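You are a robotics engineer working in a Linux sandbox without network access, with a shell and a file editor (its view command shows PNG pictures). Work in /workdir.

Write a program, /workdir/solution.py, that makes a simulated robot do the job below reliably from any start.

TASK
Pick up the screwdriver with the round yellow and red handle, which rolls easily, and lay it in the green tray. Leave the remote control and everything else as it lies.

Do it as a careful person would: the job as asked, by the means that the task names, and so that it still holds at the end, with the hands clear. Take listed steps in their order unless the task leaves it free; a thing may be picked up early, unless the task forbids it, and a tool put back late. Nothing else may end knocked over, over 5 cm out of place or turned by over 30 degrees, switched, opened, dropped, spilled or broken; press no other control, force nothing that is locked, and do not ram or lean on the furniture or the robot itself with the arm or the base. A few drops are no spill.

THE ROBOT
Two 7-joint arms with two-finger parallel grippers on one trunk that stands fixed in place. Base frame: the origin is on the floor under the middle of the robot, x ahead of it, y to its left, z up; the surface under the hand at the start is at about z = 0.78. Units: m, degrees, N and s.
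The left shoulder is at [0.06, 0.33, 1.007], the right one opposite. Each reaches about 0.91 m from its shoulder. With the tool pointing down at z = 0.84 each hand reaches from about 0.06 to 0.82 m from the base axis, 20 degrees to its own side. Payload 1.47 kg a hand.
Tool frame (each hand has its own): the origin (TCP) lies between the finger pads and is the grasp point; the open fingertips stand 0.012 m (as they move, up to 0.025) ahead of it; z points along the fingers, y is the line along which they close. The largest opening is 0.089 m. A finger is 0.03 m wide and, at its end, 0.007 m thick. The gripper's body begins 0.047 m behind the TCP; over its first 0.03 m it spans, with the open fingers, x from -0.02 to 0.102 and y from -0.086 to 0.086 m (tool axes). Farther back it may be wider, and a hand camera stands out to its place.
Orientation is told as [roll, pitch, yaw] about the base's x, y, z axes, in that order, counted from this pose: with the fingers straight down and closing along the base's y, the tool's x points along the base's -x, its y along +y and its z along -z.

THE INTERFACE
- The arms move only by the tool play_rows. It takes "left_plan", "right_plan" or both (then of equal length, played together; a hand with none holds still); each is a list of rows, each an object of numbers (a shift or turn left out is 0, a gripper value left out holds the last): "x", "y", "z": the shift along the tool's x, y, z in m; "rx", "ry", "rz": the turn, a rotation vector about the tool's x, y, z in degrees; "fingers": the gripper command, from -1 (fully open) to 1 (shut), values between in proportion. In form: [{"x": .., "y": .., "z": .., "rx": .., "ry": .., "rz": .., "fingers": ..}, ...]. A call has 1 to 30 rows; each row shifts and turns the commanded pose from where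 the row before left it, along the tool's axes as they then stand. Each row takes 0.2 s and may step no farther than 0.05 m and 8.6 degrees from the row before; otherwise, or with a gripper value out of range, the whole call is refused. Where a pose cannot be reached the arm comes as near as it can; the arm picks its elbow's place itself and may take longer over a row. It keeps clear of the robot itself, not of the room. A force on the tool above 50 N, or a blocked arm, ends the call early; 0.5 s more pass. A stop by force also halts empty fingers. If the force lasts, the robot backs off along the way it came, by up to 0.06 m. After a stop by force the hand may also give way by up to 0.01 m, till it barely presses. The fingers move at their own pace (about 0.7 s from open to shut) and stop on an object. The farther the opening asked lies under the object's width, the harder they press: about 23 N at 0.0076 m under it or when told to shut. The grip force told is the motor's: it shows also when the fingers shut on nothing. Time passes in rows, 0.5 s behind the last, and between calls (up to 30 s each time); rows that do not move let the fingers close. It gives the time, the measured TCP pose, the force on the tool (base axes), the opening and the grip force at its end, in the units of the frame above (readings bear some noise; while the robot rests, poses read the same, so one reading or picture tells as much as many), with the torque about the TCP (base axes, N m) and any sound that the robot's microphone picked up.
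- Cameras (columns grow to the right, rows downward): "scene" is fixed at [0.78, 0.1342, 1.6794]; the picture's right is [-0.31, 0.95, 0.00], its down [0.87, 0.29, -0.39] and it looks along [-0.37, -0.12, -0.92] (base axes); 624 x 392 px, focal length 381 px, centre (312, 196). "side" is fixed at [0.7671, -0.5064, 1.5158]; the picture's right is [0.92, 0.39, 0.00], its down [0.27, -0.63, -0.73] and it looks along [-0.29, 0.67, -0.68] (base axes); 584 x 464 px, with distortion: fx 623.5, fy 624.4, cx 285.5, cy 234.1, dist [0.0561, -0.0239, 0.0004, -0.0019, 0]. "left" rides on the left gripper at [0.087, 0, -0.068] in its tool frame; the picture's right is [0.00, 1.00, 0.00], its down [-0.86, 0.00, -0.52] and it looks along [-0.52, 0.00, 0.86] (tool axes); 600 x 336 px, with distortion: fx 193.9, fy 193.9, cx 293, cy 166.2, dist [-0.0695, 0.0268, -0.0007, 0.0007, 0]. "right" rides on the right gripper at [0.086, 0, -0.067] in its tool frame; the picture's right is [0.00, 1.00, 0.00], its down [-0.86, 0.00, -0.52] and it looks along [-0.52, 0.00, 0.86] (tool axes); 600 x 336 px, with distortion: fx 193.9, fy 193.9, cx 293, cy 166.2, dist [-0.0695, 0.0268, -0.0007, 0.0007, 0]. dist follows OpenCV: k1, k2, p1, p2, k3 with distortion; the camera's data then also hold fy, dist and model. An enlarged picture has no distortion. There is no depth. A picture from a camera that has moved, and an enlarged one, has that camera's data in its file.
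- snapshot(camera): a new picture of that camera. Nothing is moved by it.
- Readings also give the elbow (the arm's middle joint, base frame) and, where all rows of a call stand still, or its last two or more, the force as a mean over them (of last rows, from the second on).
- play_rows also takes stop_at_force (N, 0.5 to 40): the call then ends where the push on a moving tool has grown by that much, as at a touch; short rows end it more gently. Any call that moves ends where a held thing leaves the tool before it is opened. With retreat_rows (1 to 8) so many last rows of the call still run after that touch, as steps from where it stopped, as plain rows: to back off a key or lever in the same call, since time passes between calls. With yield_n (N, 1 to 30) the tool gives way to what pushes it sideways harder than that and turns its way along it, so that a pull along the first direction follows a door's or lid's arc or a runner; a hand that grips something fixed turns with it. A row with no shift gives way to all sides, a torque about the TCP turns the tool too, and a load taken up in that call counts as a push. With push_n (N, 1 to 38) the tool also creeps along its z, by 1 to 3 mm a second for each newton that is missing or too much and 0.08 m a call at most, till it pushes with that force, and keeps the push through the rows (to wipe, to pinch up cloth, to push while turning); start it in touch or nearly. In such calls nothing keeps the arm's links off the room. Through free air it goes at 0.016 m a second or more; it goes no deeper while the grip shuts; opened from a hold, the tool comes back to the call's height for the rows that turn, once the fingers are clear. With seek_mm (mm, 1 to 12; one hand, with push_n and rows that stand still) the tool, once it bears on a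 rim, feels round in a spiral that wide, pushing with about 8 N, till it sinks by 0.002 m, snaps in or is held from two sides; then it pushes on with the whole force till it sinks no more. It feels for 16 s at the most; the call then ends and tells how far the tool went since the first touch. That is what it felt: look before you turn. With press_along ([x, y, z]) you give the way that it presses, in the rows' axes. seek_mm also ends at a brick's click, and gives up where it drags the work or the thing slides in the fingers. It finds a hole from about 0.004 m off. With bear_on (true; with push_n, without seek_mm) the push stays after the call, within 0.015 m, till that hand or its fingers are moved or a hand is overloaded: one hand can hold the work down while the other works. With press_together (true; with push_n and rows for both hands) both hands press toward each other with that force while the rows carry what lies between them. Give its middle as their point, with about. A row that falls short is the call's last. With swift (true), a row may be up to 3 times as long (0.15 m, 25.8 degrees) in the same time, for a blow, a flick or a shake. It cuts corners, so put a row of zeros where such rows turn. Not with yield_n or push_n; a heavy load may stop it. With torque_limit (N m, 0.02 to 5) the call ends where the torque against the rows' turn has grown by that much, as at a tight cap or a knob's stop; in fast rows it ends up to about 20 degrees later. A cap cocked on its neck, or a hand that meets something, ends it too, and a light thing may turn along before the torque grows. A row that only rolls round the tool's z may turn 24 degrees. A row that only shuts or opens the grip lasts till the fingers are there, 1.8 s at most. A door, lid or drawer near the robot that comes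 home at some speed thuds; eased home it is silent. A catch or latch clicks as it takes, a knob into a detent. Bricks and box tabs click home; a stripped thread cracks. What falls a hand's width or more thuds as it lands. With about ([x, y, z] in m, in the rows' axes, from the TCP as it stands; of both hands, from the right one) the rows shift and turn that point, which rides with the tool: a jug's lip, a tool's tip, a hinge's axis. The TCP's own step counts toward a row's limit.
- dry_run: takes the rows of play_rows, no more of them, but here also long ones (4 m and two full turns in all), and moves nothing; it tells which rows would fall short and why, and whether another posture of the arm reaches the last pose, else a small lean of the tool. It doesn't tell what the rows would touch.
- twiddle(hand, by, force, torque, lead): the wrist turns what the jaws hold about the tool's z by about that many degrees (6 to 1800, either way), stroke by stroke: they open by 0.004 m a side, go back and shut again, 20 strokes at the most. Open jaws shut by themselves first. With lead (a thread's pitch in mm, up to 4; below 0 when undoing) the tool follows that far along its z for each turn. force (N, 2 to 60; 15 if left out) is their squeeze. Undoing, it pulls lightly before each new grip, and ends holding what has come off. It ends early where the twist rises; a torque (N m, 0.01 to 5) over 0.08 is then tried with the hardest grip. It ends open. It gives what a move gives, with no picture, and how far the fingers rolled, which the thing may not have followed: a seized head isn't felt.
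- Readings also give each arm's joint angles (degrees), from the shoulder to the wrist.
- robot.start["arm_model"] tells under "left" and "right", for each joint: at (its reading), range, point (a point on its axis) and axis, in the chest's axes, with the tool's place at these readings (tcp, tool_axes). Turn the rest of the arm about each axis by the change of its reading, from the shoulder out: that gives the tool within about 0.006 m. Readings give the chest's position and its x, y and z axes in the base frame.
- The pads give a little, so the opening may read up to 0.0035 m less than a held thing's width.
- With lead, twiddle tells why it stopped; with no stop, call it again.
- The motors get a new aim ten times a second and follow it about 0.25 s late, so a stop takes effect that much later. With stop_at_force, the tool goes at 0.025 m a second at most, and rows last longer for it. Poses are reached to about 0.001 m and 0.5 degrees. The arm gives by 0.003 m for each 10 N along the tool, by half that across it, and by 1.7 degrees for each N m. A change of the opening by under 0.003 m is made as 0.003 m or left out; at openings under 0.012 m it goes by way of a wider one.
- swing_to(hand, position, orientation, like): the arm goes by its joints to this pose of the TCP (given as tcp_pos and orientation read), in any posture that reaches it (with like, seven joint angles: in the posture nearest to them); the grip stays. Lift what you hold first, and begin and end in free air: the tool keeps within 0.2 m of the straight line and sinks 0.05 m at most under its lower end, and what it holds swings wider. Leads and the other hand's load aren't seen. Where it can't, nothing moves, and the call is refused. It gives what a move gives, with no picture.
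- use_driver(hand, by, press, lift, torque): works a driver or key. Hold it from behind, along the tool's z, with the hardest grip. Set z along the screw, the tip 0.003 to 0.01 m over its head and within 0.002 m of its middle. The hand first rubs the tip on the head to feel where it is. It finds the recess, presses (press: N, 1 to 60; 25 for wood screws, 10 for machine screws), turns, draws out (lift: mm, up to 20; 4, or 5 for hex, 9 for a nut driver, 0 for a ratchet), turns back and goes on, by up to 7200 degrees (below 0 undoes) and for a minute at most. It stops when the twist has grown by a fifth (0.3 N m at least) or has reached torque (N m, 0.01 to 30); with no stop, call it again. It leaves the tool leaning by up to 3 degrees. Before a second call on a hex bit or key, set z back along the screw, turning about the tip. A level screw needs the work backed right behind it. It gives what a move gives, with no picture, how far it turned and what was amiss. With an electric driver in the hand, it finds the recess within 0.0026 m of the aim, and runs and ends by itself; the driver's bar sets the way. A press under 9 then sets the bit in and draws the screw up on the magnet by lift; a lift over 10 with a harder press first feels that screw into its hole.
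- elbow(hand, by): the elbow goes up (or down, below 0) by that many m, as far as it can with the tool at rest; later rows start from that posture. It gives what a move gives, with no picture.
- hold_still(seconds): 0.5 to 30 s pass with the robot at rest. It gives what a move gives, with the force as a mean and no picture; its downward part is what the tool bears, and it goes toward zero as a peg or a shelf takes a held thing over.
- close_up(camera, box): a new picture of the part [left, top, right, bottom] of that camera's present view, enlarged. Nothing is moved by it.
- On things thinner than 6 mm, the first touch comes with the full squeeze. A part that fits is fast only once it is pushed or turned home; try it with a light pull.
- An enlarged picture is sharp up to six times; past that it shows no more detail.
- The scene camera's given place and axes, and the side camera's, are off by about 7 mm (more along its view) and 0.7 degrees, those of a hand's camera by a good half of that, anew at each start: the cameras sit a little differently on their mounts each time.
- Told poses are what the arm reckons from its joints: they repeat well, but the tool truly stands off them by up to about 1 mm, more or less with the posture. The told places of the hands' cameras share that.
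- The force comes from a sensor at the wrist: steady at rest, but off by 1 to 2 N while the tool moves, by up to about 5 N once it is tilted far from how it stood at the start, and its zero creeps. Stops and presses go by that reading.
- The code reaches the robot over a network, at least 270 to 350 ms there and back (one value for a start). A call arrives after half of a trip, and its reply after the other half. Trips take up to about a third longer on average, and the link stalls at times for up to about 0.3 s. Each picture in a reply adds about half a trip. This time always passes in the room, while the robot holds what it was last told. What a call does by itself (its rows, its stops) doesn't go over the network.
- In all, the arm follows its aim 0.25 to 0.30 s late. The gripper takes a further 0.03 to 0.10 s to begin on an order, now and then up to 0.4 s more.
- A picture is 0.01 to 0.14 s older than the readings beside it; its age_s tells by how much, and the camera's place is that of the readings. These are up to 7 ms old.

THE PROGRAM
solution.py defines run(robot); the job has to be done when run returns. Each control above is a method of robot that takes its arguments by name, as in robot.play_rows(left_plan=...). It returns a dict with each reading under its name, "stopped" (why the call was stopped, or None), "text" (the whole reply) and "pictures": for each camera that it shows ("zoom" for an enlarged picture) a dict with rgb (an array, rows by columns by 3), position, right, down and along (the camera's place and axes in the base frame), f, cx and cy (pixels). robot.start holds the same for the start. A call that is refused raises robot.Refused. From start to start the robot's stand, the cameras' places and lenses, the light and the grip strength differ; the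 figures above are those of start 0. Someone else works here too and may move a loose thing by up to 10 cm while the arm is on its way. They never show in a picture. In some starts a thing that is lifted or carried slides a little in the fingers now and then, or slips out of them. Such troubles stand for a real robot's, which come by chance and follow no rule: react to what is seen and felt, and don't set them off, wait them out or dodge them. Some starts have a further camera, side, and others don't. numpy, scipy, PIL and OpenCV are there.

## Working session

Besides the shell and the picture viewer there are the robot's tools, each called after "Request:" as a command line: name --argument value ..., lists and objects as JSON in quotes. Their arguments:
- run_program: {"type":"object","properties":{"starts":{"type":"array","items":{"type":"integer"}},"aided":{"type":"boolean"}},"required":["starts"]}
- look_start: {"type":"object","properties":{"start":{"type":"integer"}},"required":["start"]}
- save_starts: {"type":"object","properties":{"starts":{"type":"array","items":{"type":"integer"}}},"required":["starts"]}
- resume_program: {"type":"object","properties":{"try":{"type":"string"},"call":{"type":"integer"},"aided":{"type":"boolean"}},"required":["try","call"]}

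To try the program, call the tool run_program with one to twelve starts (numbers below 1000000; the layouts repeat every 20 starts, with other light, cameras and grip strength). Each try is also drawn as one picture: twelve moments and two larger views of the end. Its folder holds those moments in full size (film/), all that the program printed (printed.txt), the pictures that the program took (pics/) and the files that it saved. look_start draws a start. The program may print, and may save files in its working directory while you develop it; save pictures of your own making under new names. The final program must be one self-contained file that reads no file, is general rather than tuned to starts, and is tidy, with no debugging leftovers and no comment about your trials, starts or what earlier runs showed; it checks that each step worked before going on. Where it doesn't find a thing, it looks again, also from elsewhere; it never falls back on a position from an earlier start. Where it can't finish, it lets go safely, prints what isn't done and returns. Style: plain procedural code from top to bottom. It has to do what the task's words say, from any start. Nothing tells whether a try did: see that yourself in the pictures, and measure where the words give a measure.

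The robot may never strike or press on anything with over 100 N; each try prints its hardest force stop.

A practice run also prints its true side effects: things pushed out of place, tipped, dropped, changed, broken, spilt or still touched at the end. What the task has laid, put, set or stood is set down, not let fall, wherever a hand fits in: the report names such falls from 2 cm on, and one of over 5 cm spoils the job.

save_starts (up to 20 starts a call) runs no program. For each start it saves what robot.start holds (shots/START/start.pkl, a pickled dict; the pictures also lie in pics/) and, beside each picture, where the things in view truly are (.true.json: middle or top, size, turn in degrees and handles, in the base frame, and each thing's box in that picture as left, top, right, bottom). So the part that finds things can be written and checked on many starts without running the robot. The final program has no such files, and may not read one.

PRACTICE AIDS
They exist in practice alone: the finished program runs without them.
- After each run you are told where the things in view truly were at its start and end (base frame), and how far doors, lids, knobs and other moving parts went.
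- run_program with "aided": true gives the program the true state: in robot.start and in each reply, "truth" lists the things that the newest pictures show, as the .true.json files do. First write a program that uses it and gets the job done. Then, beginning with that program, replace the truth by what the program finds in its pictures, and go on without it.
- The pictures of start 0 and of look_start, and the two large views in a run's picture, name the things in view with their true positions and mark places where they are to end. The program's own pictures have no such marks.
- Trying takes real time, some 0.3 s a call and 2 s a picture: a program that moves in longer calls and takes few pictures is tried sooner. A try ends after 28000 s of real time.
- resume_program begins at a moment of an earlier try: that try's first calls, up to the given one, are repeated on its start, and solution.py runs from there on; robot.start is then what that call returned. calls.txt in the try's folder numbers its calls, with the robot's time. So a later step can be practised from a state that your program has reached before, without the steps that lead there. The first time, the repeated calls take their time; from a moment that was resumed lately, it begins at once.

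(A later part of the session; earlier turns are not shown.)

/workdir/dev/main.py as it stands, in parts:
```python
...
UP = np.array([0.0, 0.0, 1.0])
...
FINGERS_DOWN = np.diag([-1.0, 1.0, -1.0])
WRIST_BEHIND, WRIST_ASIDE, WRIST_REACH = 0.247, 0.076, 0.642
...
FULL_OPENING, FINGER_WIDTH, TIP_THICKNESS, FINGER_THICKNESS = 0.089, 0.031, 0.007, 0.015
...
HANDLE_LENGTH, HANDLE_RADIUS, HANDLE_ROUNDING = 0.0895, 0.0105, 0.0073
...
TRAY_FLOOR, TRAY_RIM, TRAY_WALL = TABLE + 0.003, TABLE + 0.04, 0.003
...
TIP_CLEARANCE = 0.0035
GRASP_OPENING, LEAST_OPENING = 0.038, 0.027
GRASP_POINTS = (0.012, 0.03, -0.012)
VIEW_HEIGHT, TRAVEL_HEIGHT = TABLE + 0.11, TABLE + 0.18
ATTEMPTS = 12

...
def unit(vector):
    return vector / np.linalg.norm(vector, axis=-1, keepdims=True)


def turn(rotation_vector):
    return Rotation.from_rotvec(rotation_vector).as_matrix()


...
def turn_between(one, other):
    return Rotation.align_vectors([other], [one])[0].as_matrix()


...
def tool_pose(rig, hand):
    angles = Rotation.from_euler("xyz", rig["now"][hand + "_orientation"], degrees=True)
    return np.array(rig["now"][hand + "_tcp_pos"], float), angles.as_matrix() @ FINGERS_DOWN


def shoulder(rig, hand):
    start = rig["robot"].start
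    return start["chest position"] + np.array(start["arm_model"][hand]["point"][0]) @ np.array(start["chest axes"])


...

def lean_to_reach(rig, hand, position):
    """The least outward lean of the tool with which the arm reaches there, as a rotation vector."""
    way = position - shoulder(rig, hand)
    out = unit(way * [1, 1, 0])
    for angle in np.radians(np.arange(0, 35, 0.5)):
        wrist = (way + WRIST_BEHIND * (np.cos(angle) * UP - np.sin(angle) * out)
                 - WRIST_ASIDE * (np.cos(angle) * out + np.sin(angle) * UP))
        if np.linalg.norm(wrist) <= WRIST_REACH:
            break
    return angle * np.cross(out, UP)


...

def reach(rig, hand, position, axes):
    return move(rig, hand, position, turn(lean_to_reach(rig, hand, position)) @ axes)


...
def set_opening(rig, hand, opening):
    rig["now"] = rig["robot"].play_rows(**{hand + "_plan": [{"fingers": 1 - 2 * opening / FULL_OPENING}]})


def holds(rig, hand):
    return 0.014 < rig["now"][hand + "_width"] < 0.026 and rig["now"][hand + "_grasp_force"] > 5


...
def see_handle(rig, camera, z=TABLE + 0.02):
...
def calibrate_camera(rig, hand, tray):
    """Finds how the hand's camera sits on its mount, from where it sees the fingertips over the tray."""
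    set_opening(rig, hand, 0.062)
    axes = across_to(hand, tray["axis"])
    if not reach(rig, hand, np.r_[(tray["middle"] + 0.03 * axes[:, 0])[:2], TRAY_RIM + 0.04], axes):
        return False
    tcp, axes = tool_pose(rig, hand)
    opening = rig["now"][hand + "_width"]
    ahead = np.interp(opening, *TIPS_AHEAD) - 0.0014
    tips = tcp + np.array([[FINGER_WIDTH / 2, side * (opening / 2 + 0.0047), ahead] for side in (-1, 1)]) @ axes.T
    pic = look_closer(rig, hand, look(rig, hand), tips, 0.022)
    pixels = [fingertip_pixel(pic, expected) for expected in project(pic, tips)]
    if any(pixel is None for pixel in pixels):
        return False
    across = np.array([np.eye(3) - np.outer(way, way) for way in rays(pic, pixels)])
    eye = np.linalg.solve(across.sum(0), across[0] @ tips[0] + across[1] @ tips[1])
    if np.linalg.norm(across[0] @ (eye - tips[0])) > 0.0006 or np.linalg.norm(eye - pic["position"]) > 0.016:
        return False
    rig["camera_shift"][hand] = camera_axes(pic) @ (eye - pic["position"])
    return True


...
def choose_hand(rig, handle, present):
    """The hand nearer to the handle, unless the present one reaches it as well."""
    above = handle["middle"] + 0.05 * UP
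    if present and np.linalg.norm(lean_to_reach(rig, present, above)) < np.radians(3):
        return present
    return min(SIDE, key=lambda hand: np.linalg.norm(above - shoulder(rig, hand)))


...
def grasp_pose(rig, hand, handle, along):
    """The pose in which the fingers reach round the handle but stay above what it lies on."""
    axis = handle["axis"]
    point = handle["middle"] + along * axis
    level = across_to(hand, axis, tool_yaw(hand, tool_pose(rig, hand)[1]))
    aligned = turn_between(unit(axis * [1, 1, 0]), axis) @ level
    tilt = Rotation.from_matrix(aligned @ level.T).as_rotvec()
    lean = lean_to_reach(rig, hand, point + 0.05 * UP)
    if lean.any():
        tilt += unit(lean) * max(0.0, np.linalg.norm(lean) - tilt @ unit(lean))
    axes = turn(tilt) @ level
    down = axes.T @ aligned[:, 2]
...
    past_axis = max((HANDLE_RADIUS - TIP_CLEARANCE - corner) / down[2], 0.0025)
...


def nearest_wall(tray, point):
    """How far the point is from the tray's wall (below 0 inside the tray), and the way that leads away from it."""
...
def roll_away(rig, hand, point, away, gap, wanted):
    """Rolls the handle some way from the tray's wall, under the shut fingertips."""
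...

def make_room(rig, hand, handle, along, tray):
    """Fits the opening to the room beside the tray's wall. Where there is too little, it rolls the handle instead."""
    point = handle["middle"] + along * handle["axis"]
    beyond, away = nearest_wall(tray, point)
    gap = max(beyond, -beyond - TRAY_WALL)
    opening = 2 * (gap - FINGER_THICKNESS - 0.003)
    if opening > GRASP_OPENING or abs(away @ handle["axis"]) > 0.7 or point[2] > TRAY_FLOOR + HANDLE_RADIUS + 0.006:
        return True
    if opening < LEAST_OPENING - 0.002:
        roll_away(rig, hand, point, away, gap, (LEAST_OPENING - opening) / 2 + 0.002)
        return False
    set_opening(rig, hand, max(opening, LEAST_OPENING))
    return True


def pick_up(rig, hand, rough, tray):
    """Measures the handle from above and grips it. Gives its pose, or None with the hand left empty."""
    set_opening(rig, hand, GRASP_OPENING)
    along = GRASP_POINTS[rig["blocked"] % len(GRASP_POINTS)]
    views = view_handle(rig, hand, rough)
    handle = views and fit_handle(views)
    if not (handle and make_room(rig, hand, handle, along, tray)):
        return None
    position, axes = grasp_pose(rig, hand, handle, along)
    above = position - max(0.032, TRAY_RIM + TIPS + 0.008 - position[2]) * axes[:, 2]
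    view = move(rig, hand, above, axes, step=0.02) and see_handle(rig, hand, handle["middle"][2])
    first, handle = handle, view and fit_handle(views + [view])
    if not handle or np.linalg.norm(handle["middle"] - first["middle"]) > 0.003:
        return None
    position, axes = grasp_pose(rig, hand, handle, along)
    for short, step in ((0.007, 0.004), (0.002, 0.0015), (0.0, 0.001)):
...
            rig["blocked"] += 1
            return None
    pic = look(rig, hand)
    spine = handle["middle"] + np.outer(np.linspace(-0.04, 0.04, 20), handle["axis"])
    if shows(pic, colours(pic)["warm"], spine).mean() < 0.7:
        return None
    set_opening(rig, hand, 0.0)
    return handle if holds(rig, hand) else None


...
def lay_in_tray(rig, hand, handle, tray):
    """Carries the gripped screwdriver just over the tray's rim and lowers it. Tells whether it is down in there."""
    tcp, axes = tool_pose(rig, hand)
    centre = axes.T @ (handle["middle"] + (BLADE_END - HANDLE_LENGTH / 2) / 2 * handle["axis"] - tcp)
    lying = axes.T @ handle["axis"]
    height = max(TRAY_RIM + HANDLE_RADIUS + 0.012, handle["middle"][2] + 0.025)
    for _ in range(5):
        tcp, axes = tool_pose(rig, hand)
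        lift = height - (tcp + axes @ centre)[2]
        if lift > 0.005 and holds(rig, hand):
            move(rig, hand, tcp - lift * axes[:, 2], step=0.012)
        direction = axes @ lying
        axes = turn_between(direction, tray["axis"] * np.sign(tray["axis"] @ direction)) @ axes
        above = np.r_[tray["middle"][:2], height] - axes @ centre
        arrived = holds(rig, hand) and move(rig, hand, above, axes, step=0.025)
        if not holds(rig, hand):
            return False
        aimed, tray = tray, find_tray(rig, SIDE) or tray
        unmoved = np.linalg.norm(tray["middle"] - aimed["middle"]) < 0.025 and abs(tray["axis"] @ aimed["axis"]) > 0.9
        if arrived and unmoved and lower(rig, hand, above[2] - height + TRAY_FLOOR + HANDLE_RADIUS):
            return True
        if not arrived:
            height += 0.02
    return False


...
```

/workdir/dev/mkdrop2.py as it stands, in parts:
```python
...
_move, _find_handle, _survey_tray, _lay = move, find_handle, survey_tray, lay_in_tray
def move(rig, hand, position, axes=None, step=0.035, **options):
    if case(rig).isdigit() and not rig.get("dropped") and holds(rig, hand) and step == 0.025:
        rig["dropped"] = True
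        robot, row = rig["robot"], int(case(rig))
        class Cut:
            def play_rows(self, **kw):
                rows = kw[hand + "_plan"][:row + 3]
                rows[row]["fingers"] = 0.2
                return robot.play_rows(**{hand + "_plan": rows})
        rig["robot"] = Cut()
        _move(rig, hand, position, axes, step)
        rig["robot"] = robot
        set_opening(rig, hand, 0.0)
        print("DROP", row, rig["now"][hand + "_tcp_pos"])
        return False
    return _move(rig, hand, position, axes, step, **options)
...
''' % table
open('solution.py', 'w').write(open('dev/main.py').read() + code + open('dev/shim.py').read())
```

```bash
cd /workdir && cp dev/main.py dev/main_v3.py && python3 - <<'E'
s=open('dev/main.py').read()
def sub(a,b,n=1):
    global s
    assert s.count(a)==n,(a,s.count(a))
    s=s.replace(a,b)
def block(start,end,new):
    global s
    i=s.index(start); j=s.index(end,i+1)
    s=s[:i]+new+s[j:]
block("def lean_to_reach","def move(",'''def lean_to_reach(rig, hand, position, axes):
    """These tool axes, leaned outward by as little as lets the arm reach the position."""
    way = position - shoulder(rig, hand)
    out = unit(way * [1, 1, 0])
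    for angle in np.radians(np.arange(0, 45, 0.5)):
        leaned = turn(angle * np.cross(out, UP)) @ axes
        ahead = leaned[:, 2]
        if np.linalg.norm(way - WRIST_BEHIND * ahead - WRIST_ASIDE * unit(out - (out @ ahead) * ahead)) <= WRIST_REACH:
            break
    return leaned


''')
sub('''def reach(rig, hand, position, axes):
    return move(rig, hand, position, turn(lean_to_reach(rig, hand, position)) @ axes)
''','''def reach(rig, hand, position, axes, step=0.035):
    return move(rig, hand, position, lean_to_reach(rig, hand, position, axes), step)
''')
sub("if present and np.linalg.norm(lean_to_reach(rig, present, above)) < np.radians(3):","if present and -lean_to_reach(rig, present, above, FINGERS_DOWN)[2, 2] > np.cos(np.radians(3)):")
block("    tilt = Rotation.from_matrix(aligned","    down = axes.T",'''    axes = lean_to_reach(rig, hand, point + 0.05 * UP, aligned)
''')
sub('''GRASP_OPENING, LEAST_OPENING = 0.038, 0.027
GRASP_POINTS = (0.012, 0.03, -0.012)
''','''GRASP_OPENING, NARROW_OPENING = 0.038, 0.027
GRASP_POINTS = (0.012, 0.03, -0.028, 0.043, -0.01)
''')
sub("ATTEMPTS = 12","ATTEMPTS = 14")
sub("> 0.016:\n        return False\n    rig[\"camera_shift\"]","> 0.022:\n        return False\n    rig[\"camera_shift\"]")
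block("def make_room","def pick_up",'''def make_room(rig, hand, handle, along, tray):
    """Narrows the opening where room is short, or else rolls the handle. Tells whether it still lies as measured."""
    point = handle["middle"] + along * handle["axis"]
    beyond, away = nearest_wall(tray, point)
    gap = max(beyond, -beyond - TRAY_WALL)
    beside_wall = abs(away @ handle["axis"]) < 0.7 and point[2] < TRAY_FLOOR + HANDLE_RADIUS + 0.006
    room = gap - FINGER_THICKNESS - 0.002 if beside_wall else np.inf
    if room < NARROW_OPENING / 2:
        roll_away(rig, hand, point, away, gap, NARROW_OPENING / 2 - room + 0.003)
        return False
    if room < GRASP_OPENING / 2 + 0.002 or rig["blocked"]:
        set_opening(rig, hand, NARROW_OPENING)
    return True


''')
sub('''    view = move(rig, hand, above, axes, step=0.02) and see_handle(rig, hand, handle["middle"][2])
''','''    if not move(rig, hand, above, axes, step=0.02):
        rig["blocked"] += 1
        return None
    view = see_handle(rig, hand, handle["middle"][2])
''')
s=s.replace("LEAST_OPENING","NARROW_OPENING")
block("        tcp, axes = tool_pose(rig, hand)\n        lift =","        above = np.r_[tray",'''        tcp, axes = tool_pose(rig, hand)
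        here, direction = tcp + axes @ centre, unit(axes @ lying * [1, 1, 0])
        axes = turn_between(axes @ lying, direction) @ axes
        if here[2] < height - 0.005 and holds(rig, hand):
            reach(rig, hand, np.r_[here[:2], height] - axes @ centre, axes, step=0.012)
        axes = turn_between(direction, tray["axis"] * np.sign(tray["axis"] @ direction)) @ axes
''')
open('dev/main.py','w').write(s)
E
sed -n '/^def grasp_pose/,$p' dev/main.py; python3 dev/mkdrop2.py 9:1 11:3 15:4 16:5 17:1 18:3 19:7 && python3 -c "import solution; print(solution.CASES)"
```

```text
def grasp_pose(rig, hand, handle, along):
    """The pose in which the fingers reach round the handle but stay above what it lies on."""
    axis = handle["axis"]
    point = handle["middle"] + along * axis
    level = across_to(hand, axis, tool_yaw(hand, tool_pose(rig, hand)[1]))
    aligned = turn_between(unit(axis * [1, 1, 0]), axis) @ level
    axes = lean_to_reach(rig, hand, point + 0.05 * UP, aligned)
    down = axes.T @ aligned[:, 2]
    corner = abs(down[0]) * FINGER_WIDTH / 2 + abs(down[1]) * (GRASP_OPENING / 2 + TIP_THICKNESS)
    past_axis = max((HANDLE_RADIUS - TIP_CLEARANCE - corner) / down[2], 0.0025)
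    return point + (past_axis - TIPS) * axes[:, 2], axes


def nearest_wall(tray, point):
    """How far the point is from the tray's wall (below 0 inside the tray), and the way that leads away from it."""
    ways = np.array([tray["axis"], np.cross(UP, tray["axis"])])
    local = ways @ (point - tray["middle"])
    beyond = np.abs(local) - tray["size"] / 2
    side = beyond.argmax()
    return beyond[side], ways[side] * np.sign(local[side] * beyond[side])


def roll_away(rig, hand, point, away, gap, wanted):
    """Rolls the handle some way from the tray's wall, under the shut fingertips."""
    lead = max(FINGER_WIDTH / 2 + 0.003 - max(gap - 0.002, HANDLE_RADIUS), -0.005)
    stroke = 2 * min(FINGER_WIDTH / 2 - 0.002 - lead, wanted)
    top = point + lead * away + (HANDLE_RADIUS + TIPS) * UP
    set_opening(rig, hand, 0.0)
    if reach(rig, hand, np.r_[top[:2], VIEW_HEIGHT], across_to(hand, away, SIDE[hand] * np.pi / 4)):
        if move(rig, hand, top + 0.003 * UP, step=0.005, stop_at_force=2.5):
            move(rig, hand, top - 0.003 * UP, step=0.001, stop_at_force=2)
            move(rig, hand, tool_pose(rig, hand)[0] + stroke * away, step=0.002, push_n=3)
        rise(rig, hand, VIEW_HEIGHT)


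def make_room(rig, hand, handle, along, tray):
    """Narrows the opening where room is short, or else rolls the handle. Tells whether it still lies as measured."""
    point = handle["middle"] + along * handle["axis"]
    beyond, away = nearest_wall(tray, point)
    gap = max(beyond, -beyond - TRAY_WALL)
    beside_wall = abs(away @ handle["axis"]) < 0.7 and point[2] < TRAY_FLOOR + HANDLE_RADIUS + 0.006
    room = gap - FINGER_THICKNESS - 0.002 if beside_wall else np.inf
    if room < NARROW_OPENING / 2:
        roll_away(rig, hand, point, away, gap, NARROW_OPENING / 2 - room + 0.003)
        return False
    if room < GRASP_OPENING / 2 + 0.002 or rig["blocked"]:
        set_opening(rig, hand, NARROW_OPENING)
    return True


def pick_up(rig, hand, rough, tray):
    """Measures the handle from above and grips it. Gives its pose, or None with the hand left empty."""
    set_opening(rig, hand, GRASP_OPENING)
    along = GRASP_POINTS[rig["blocked"] % len(GRASP_POINTS)]
    views = view_handle(rig, hand, rough)
    handle = views and fit_handle(views)
    if not (handle and make_room(rig, hand, handle, along, tray)):
        return None
    position, axes = grasp_pose(rig, hand, handle, along)
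    above = position - max(0.032, TRAY_RIM + TIPS + 0.008 - position[2]) * axes[:, 2]
    if not move(rig, hand, above, axes, step=0.02):
        rig["blocked"] += 1
        return None
    view = see_handle(rig, hand, handle["middle"][2])
    first, handle = handle, view and fit_handle(views + [view])
    if not handle or np.linalg.norm(handle["middle"] - first["middle"]) > 0.003:
        return None
    position, axes = grasp_pose(rig, hand, handle, along)
    for short, step in ((0.007, 0.004), (0.002, 0.0015), (0.0, 0.001)):
        if not move(rig, hand, position - short * axes[:, 2], axes, step=step, stop_at_force=2.5):
            rig["blocked"] += 1
            return None
    pic = look(rig, hand)
    spine = handle["middle"] + np.outer(np.linspace(-0.04, 0.04, 20), handle["axis"])
    if shows(pic, colours(pic)["warm"], spine).mean() < 0.7:
        return None
    set_opening(rig, hand, 0.0)
    return handle if holds(rig, hand) else None


def lower(rig, hand, height):
    """Lowers the held screwdriver till it bears on something. Tells whether the TCP came to about that height."""
    position = np.r_[tool_pose(rig, hand)[0][:2], height]
    move(rig, hand, position + 0.01 * UP, step=0.005, stop_at_force=3)
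    if holds(rig, hand):
        move(rig, hand, position - 0.005 * UP, step=0.002, stop_at_force=4)
    return holds(rig, hand) and tool_pose(rig, hand)[0][2] < height + 0.018


def lay_in_tray(rig, hand, handle, tray):
    """Carries the gripped screwdriver just over the tray's rim and lowers it. Tells whether it is down in there."""
    tcp, axes = tool_pose(rig, hand)
    centre = axes.T @ (handle["middle"] + (BLADE_END - HANDLE_LENGTH / 2) / 2 * handle["axis"] - tcp)
    lying = axes.T @ handle["axis"]
    height = max(TRAY_RIM + HANDLE_RADIUS + 0.012, handle["middle"][2] + 0.025)
    for _ in range(5):
        tcp, axes = tool_pose(rig, hand)
        here, direction = tcp + axes @ centre, unit(axes @ lying * [1, 1, 0])
        axes = turn_between(axes @ lying, direction) @ axes
        if here[2] < height - 0.005 and holds(rig, hand):
            reach(rig, hand, np.r_[here[:2], height] - axes @ centre, axes, step=0.012)
        axes = turn_between(direction, tray["axis"] * np.sign(tray["axis"] @ direction)) @ axes
        above = np.r_[tray["middle"][:2], height] - axes @ centre
        arrived = holds(rig, hand) and move(rig, hand, above, axes, step=0.025)
        if not holds(rig, hand):
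            return False
        aimed, tray = tray, find_tray(rig, SIDE) or tray
        unmoved = np.linalg.norm(tray["middle"] - aimed["middle"]) < 0.025 and abs(tray["axis"] @ aimed["axis"]) > 0.9
        if arrived and unmoved and lower(rig, hand, above[2] - height + TRAY_FLOOR + HANDLE_RADIUS):
            return True
        if not arrived:
            height += 0.02
    return False


def let_go(rig, hand, resting):
    """Parts shut fingers, first lowering what they hold unless it rests already, and draws the hand back."""
    if holds(rig, hand) and not resting:
        lower(rig, hand, TRAY_FLOOR + TIPS + TIP_CLEARANCE)
    if rig["now"][hand + "_width"] < NARROW_OPENING - 0.002:
        set_opening(rig, hand, GRASP_OPENING if resting else NARROW_OPENING)
    rise(rig, hand, TRAVEL_HEIGHT)


def lies_in_tray(handle, tray):
    ends = handle["middle"] + np.outer([-HANDLE_LENGTH / 2, BLADE_END], handle["axis"])
    return all(nearest_wall(tray, end)[0] < 0 for end in ends)


def do_job(rig):
    """Looks, picks up and lays down till the screwdriver is seen in the tray. Gives what isn't done, if anything."""
    hand, laid, tries_in_tray = None, False, 0
    for attempts_left in range(ATTEMPTS, -1, -1):
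        handle = search(rig, find_handle, [hand])
        if not handle:
            return "the screwdriver was not found"
        tray = search(rig, find_tray, [hand])
        if not tray:
            return "the tray was not found"
        if lies_in_tray(handle, tray):
            if laid or tries_in_tray == 5 or not attempts_left:
                return None
            tries_in_tray += 1
        if not attempts_left:
            return "the screwdriver could not be brought into the tray"
        hand = choose_hand(rig, handle, hand)
        park(rig, "left" if hand == "right" else "right")
        tray = survey_tray(rig, hand, tray)
        ready = tray and (hand in rig["camera_shift"] or calibrate_camera(rig, hand, tray))
        rise(rig, hand, VIEW_HEIGHT + 0.02)
        gripped = ready and pick_up(rig, hand, handle, tray)
        laid = gripped and lay_in_tray(rig, hand, gripped, tray)
        let_go(rig, hand, laid)


def run(robot):
    rig = {"robot": robot, "now": robot.start, "camera_shift": {}, "blocked": 0}
    try:
        undone = do_job(rig)
    except robot.Refused as refusal:
        undone = f"the robot refused a step ({refusal})"
    for hand in SIDE:
        if holds(rig, hand):
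            let_go(rig, hand, False)
        park(rig, hand)
    print(f"Not done: {undone}." if undone else "The screwdriver lies in the tray.")
{(0.364, 0.146, 1.095): '1', (0.431, 0.168, 0.999): '3', (0.357, 0.159, 1.094): '4', (0.42, 0.195, 1.075): '5', (0.447, 0.118, 1.033): '1', (0.437, 0.153, 1.045): '3', (0.442, 0.139, 1.036): '7'}
```

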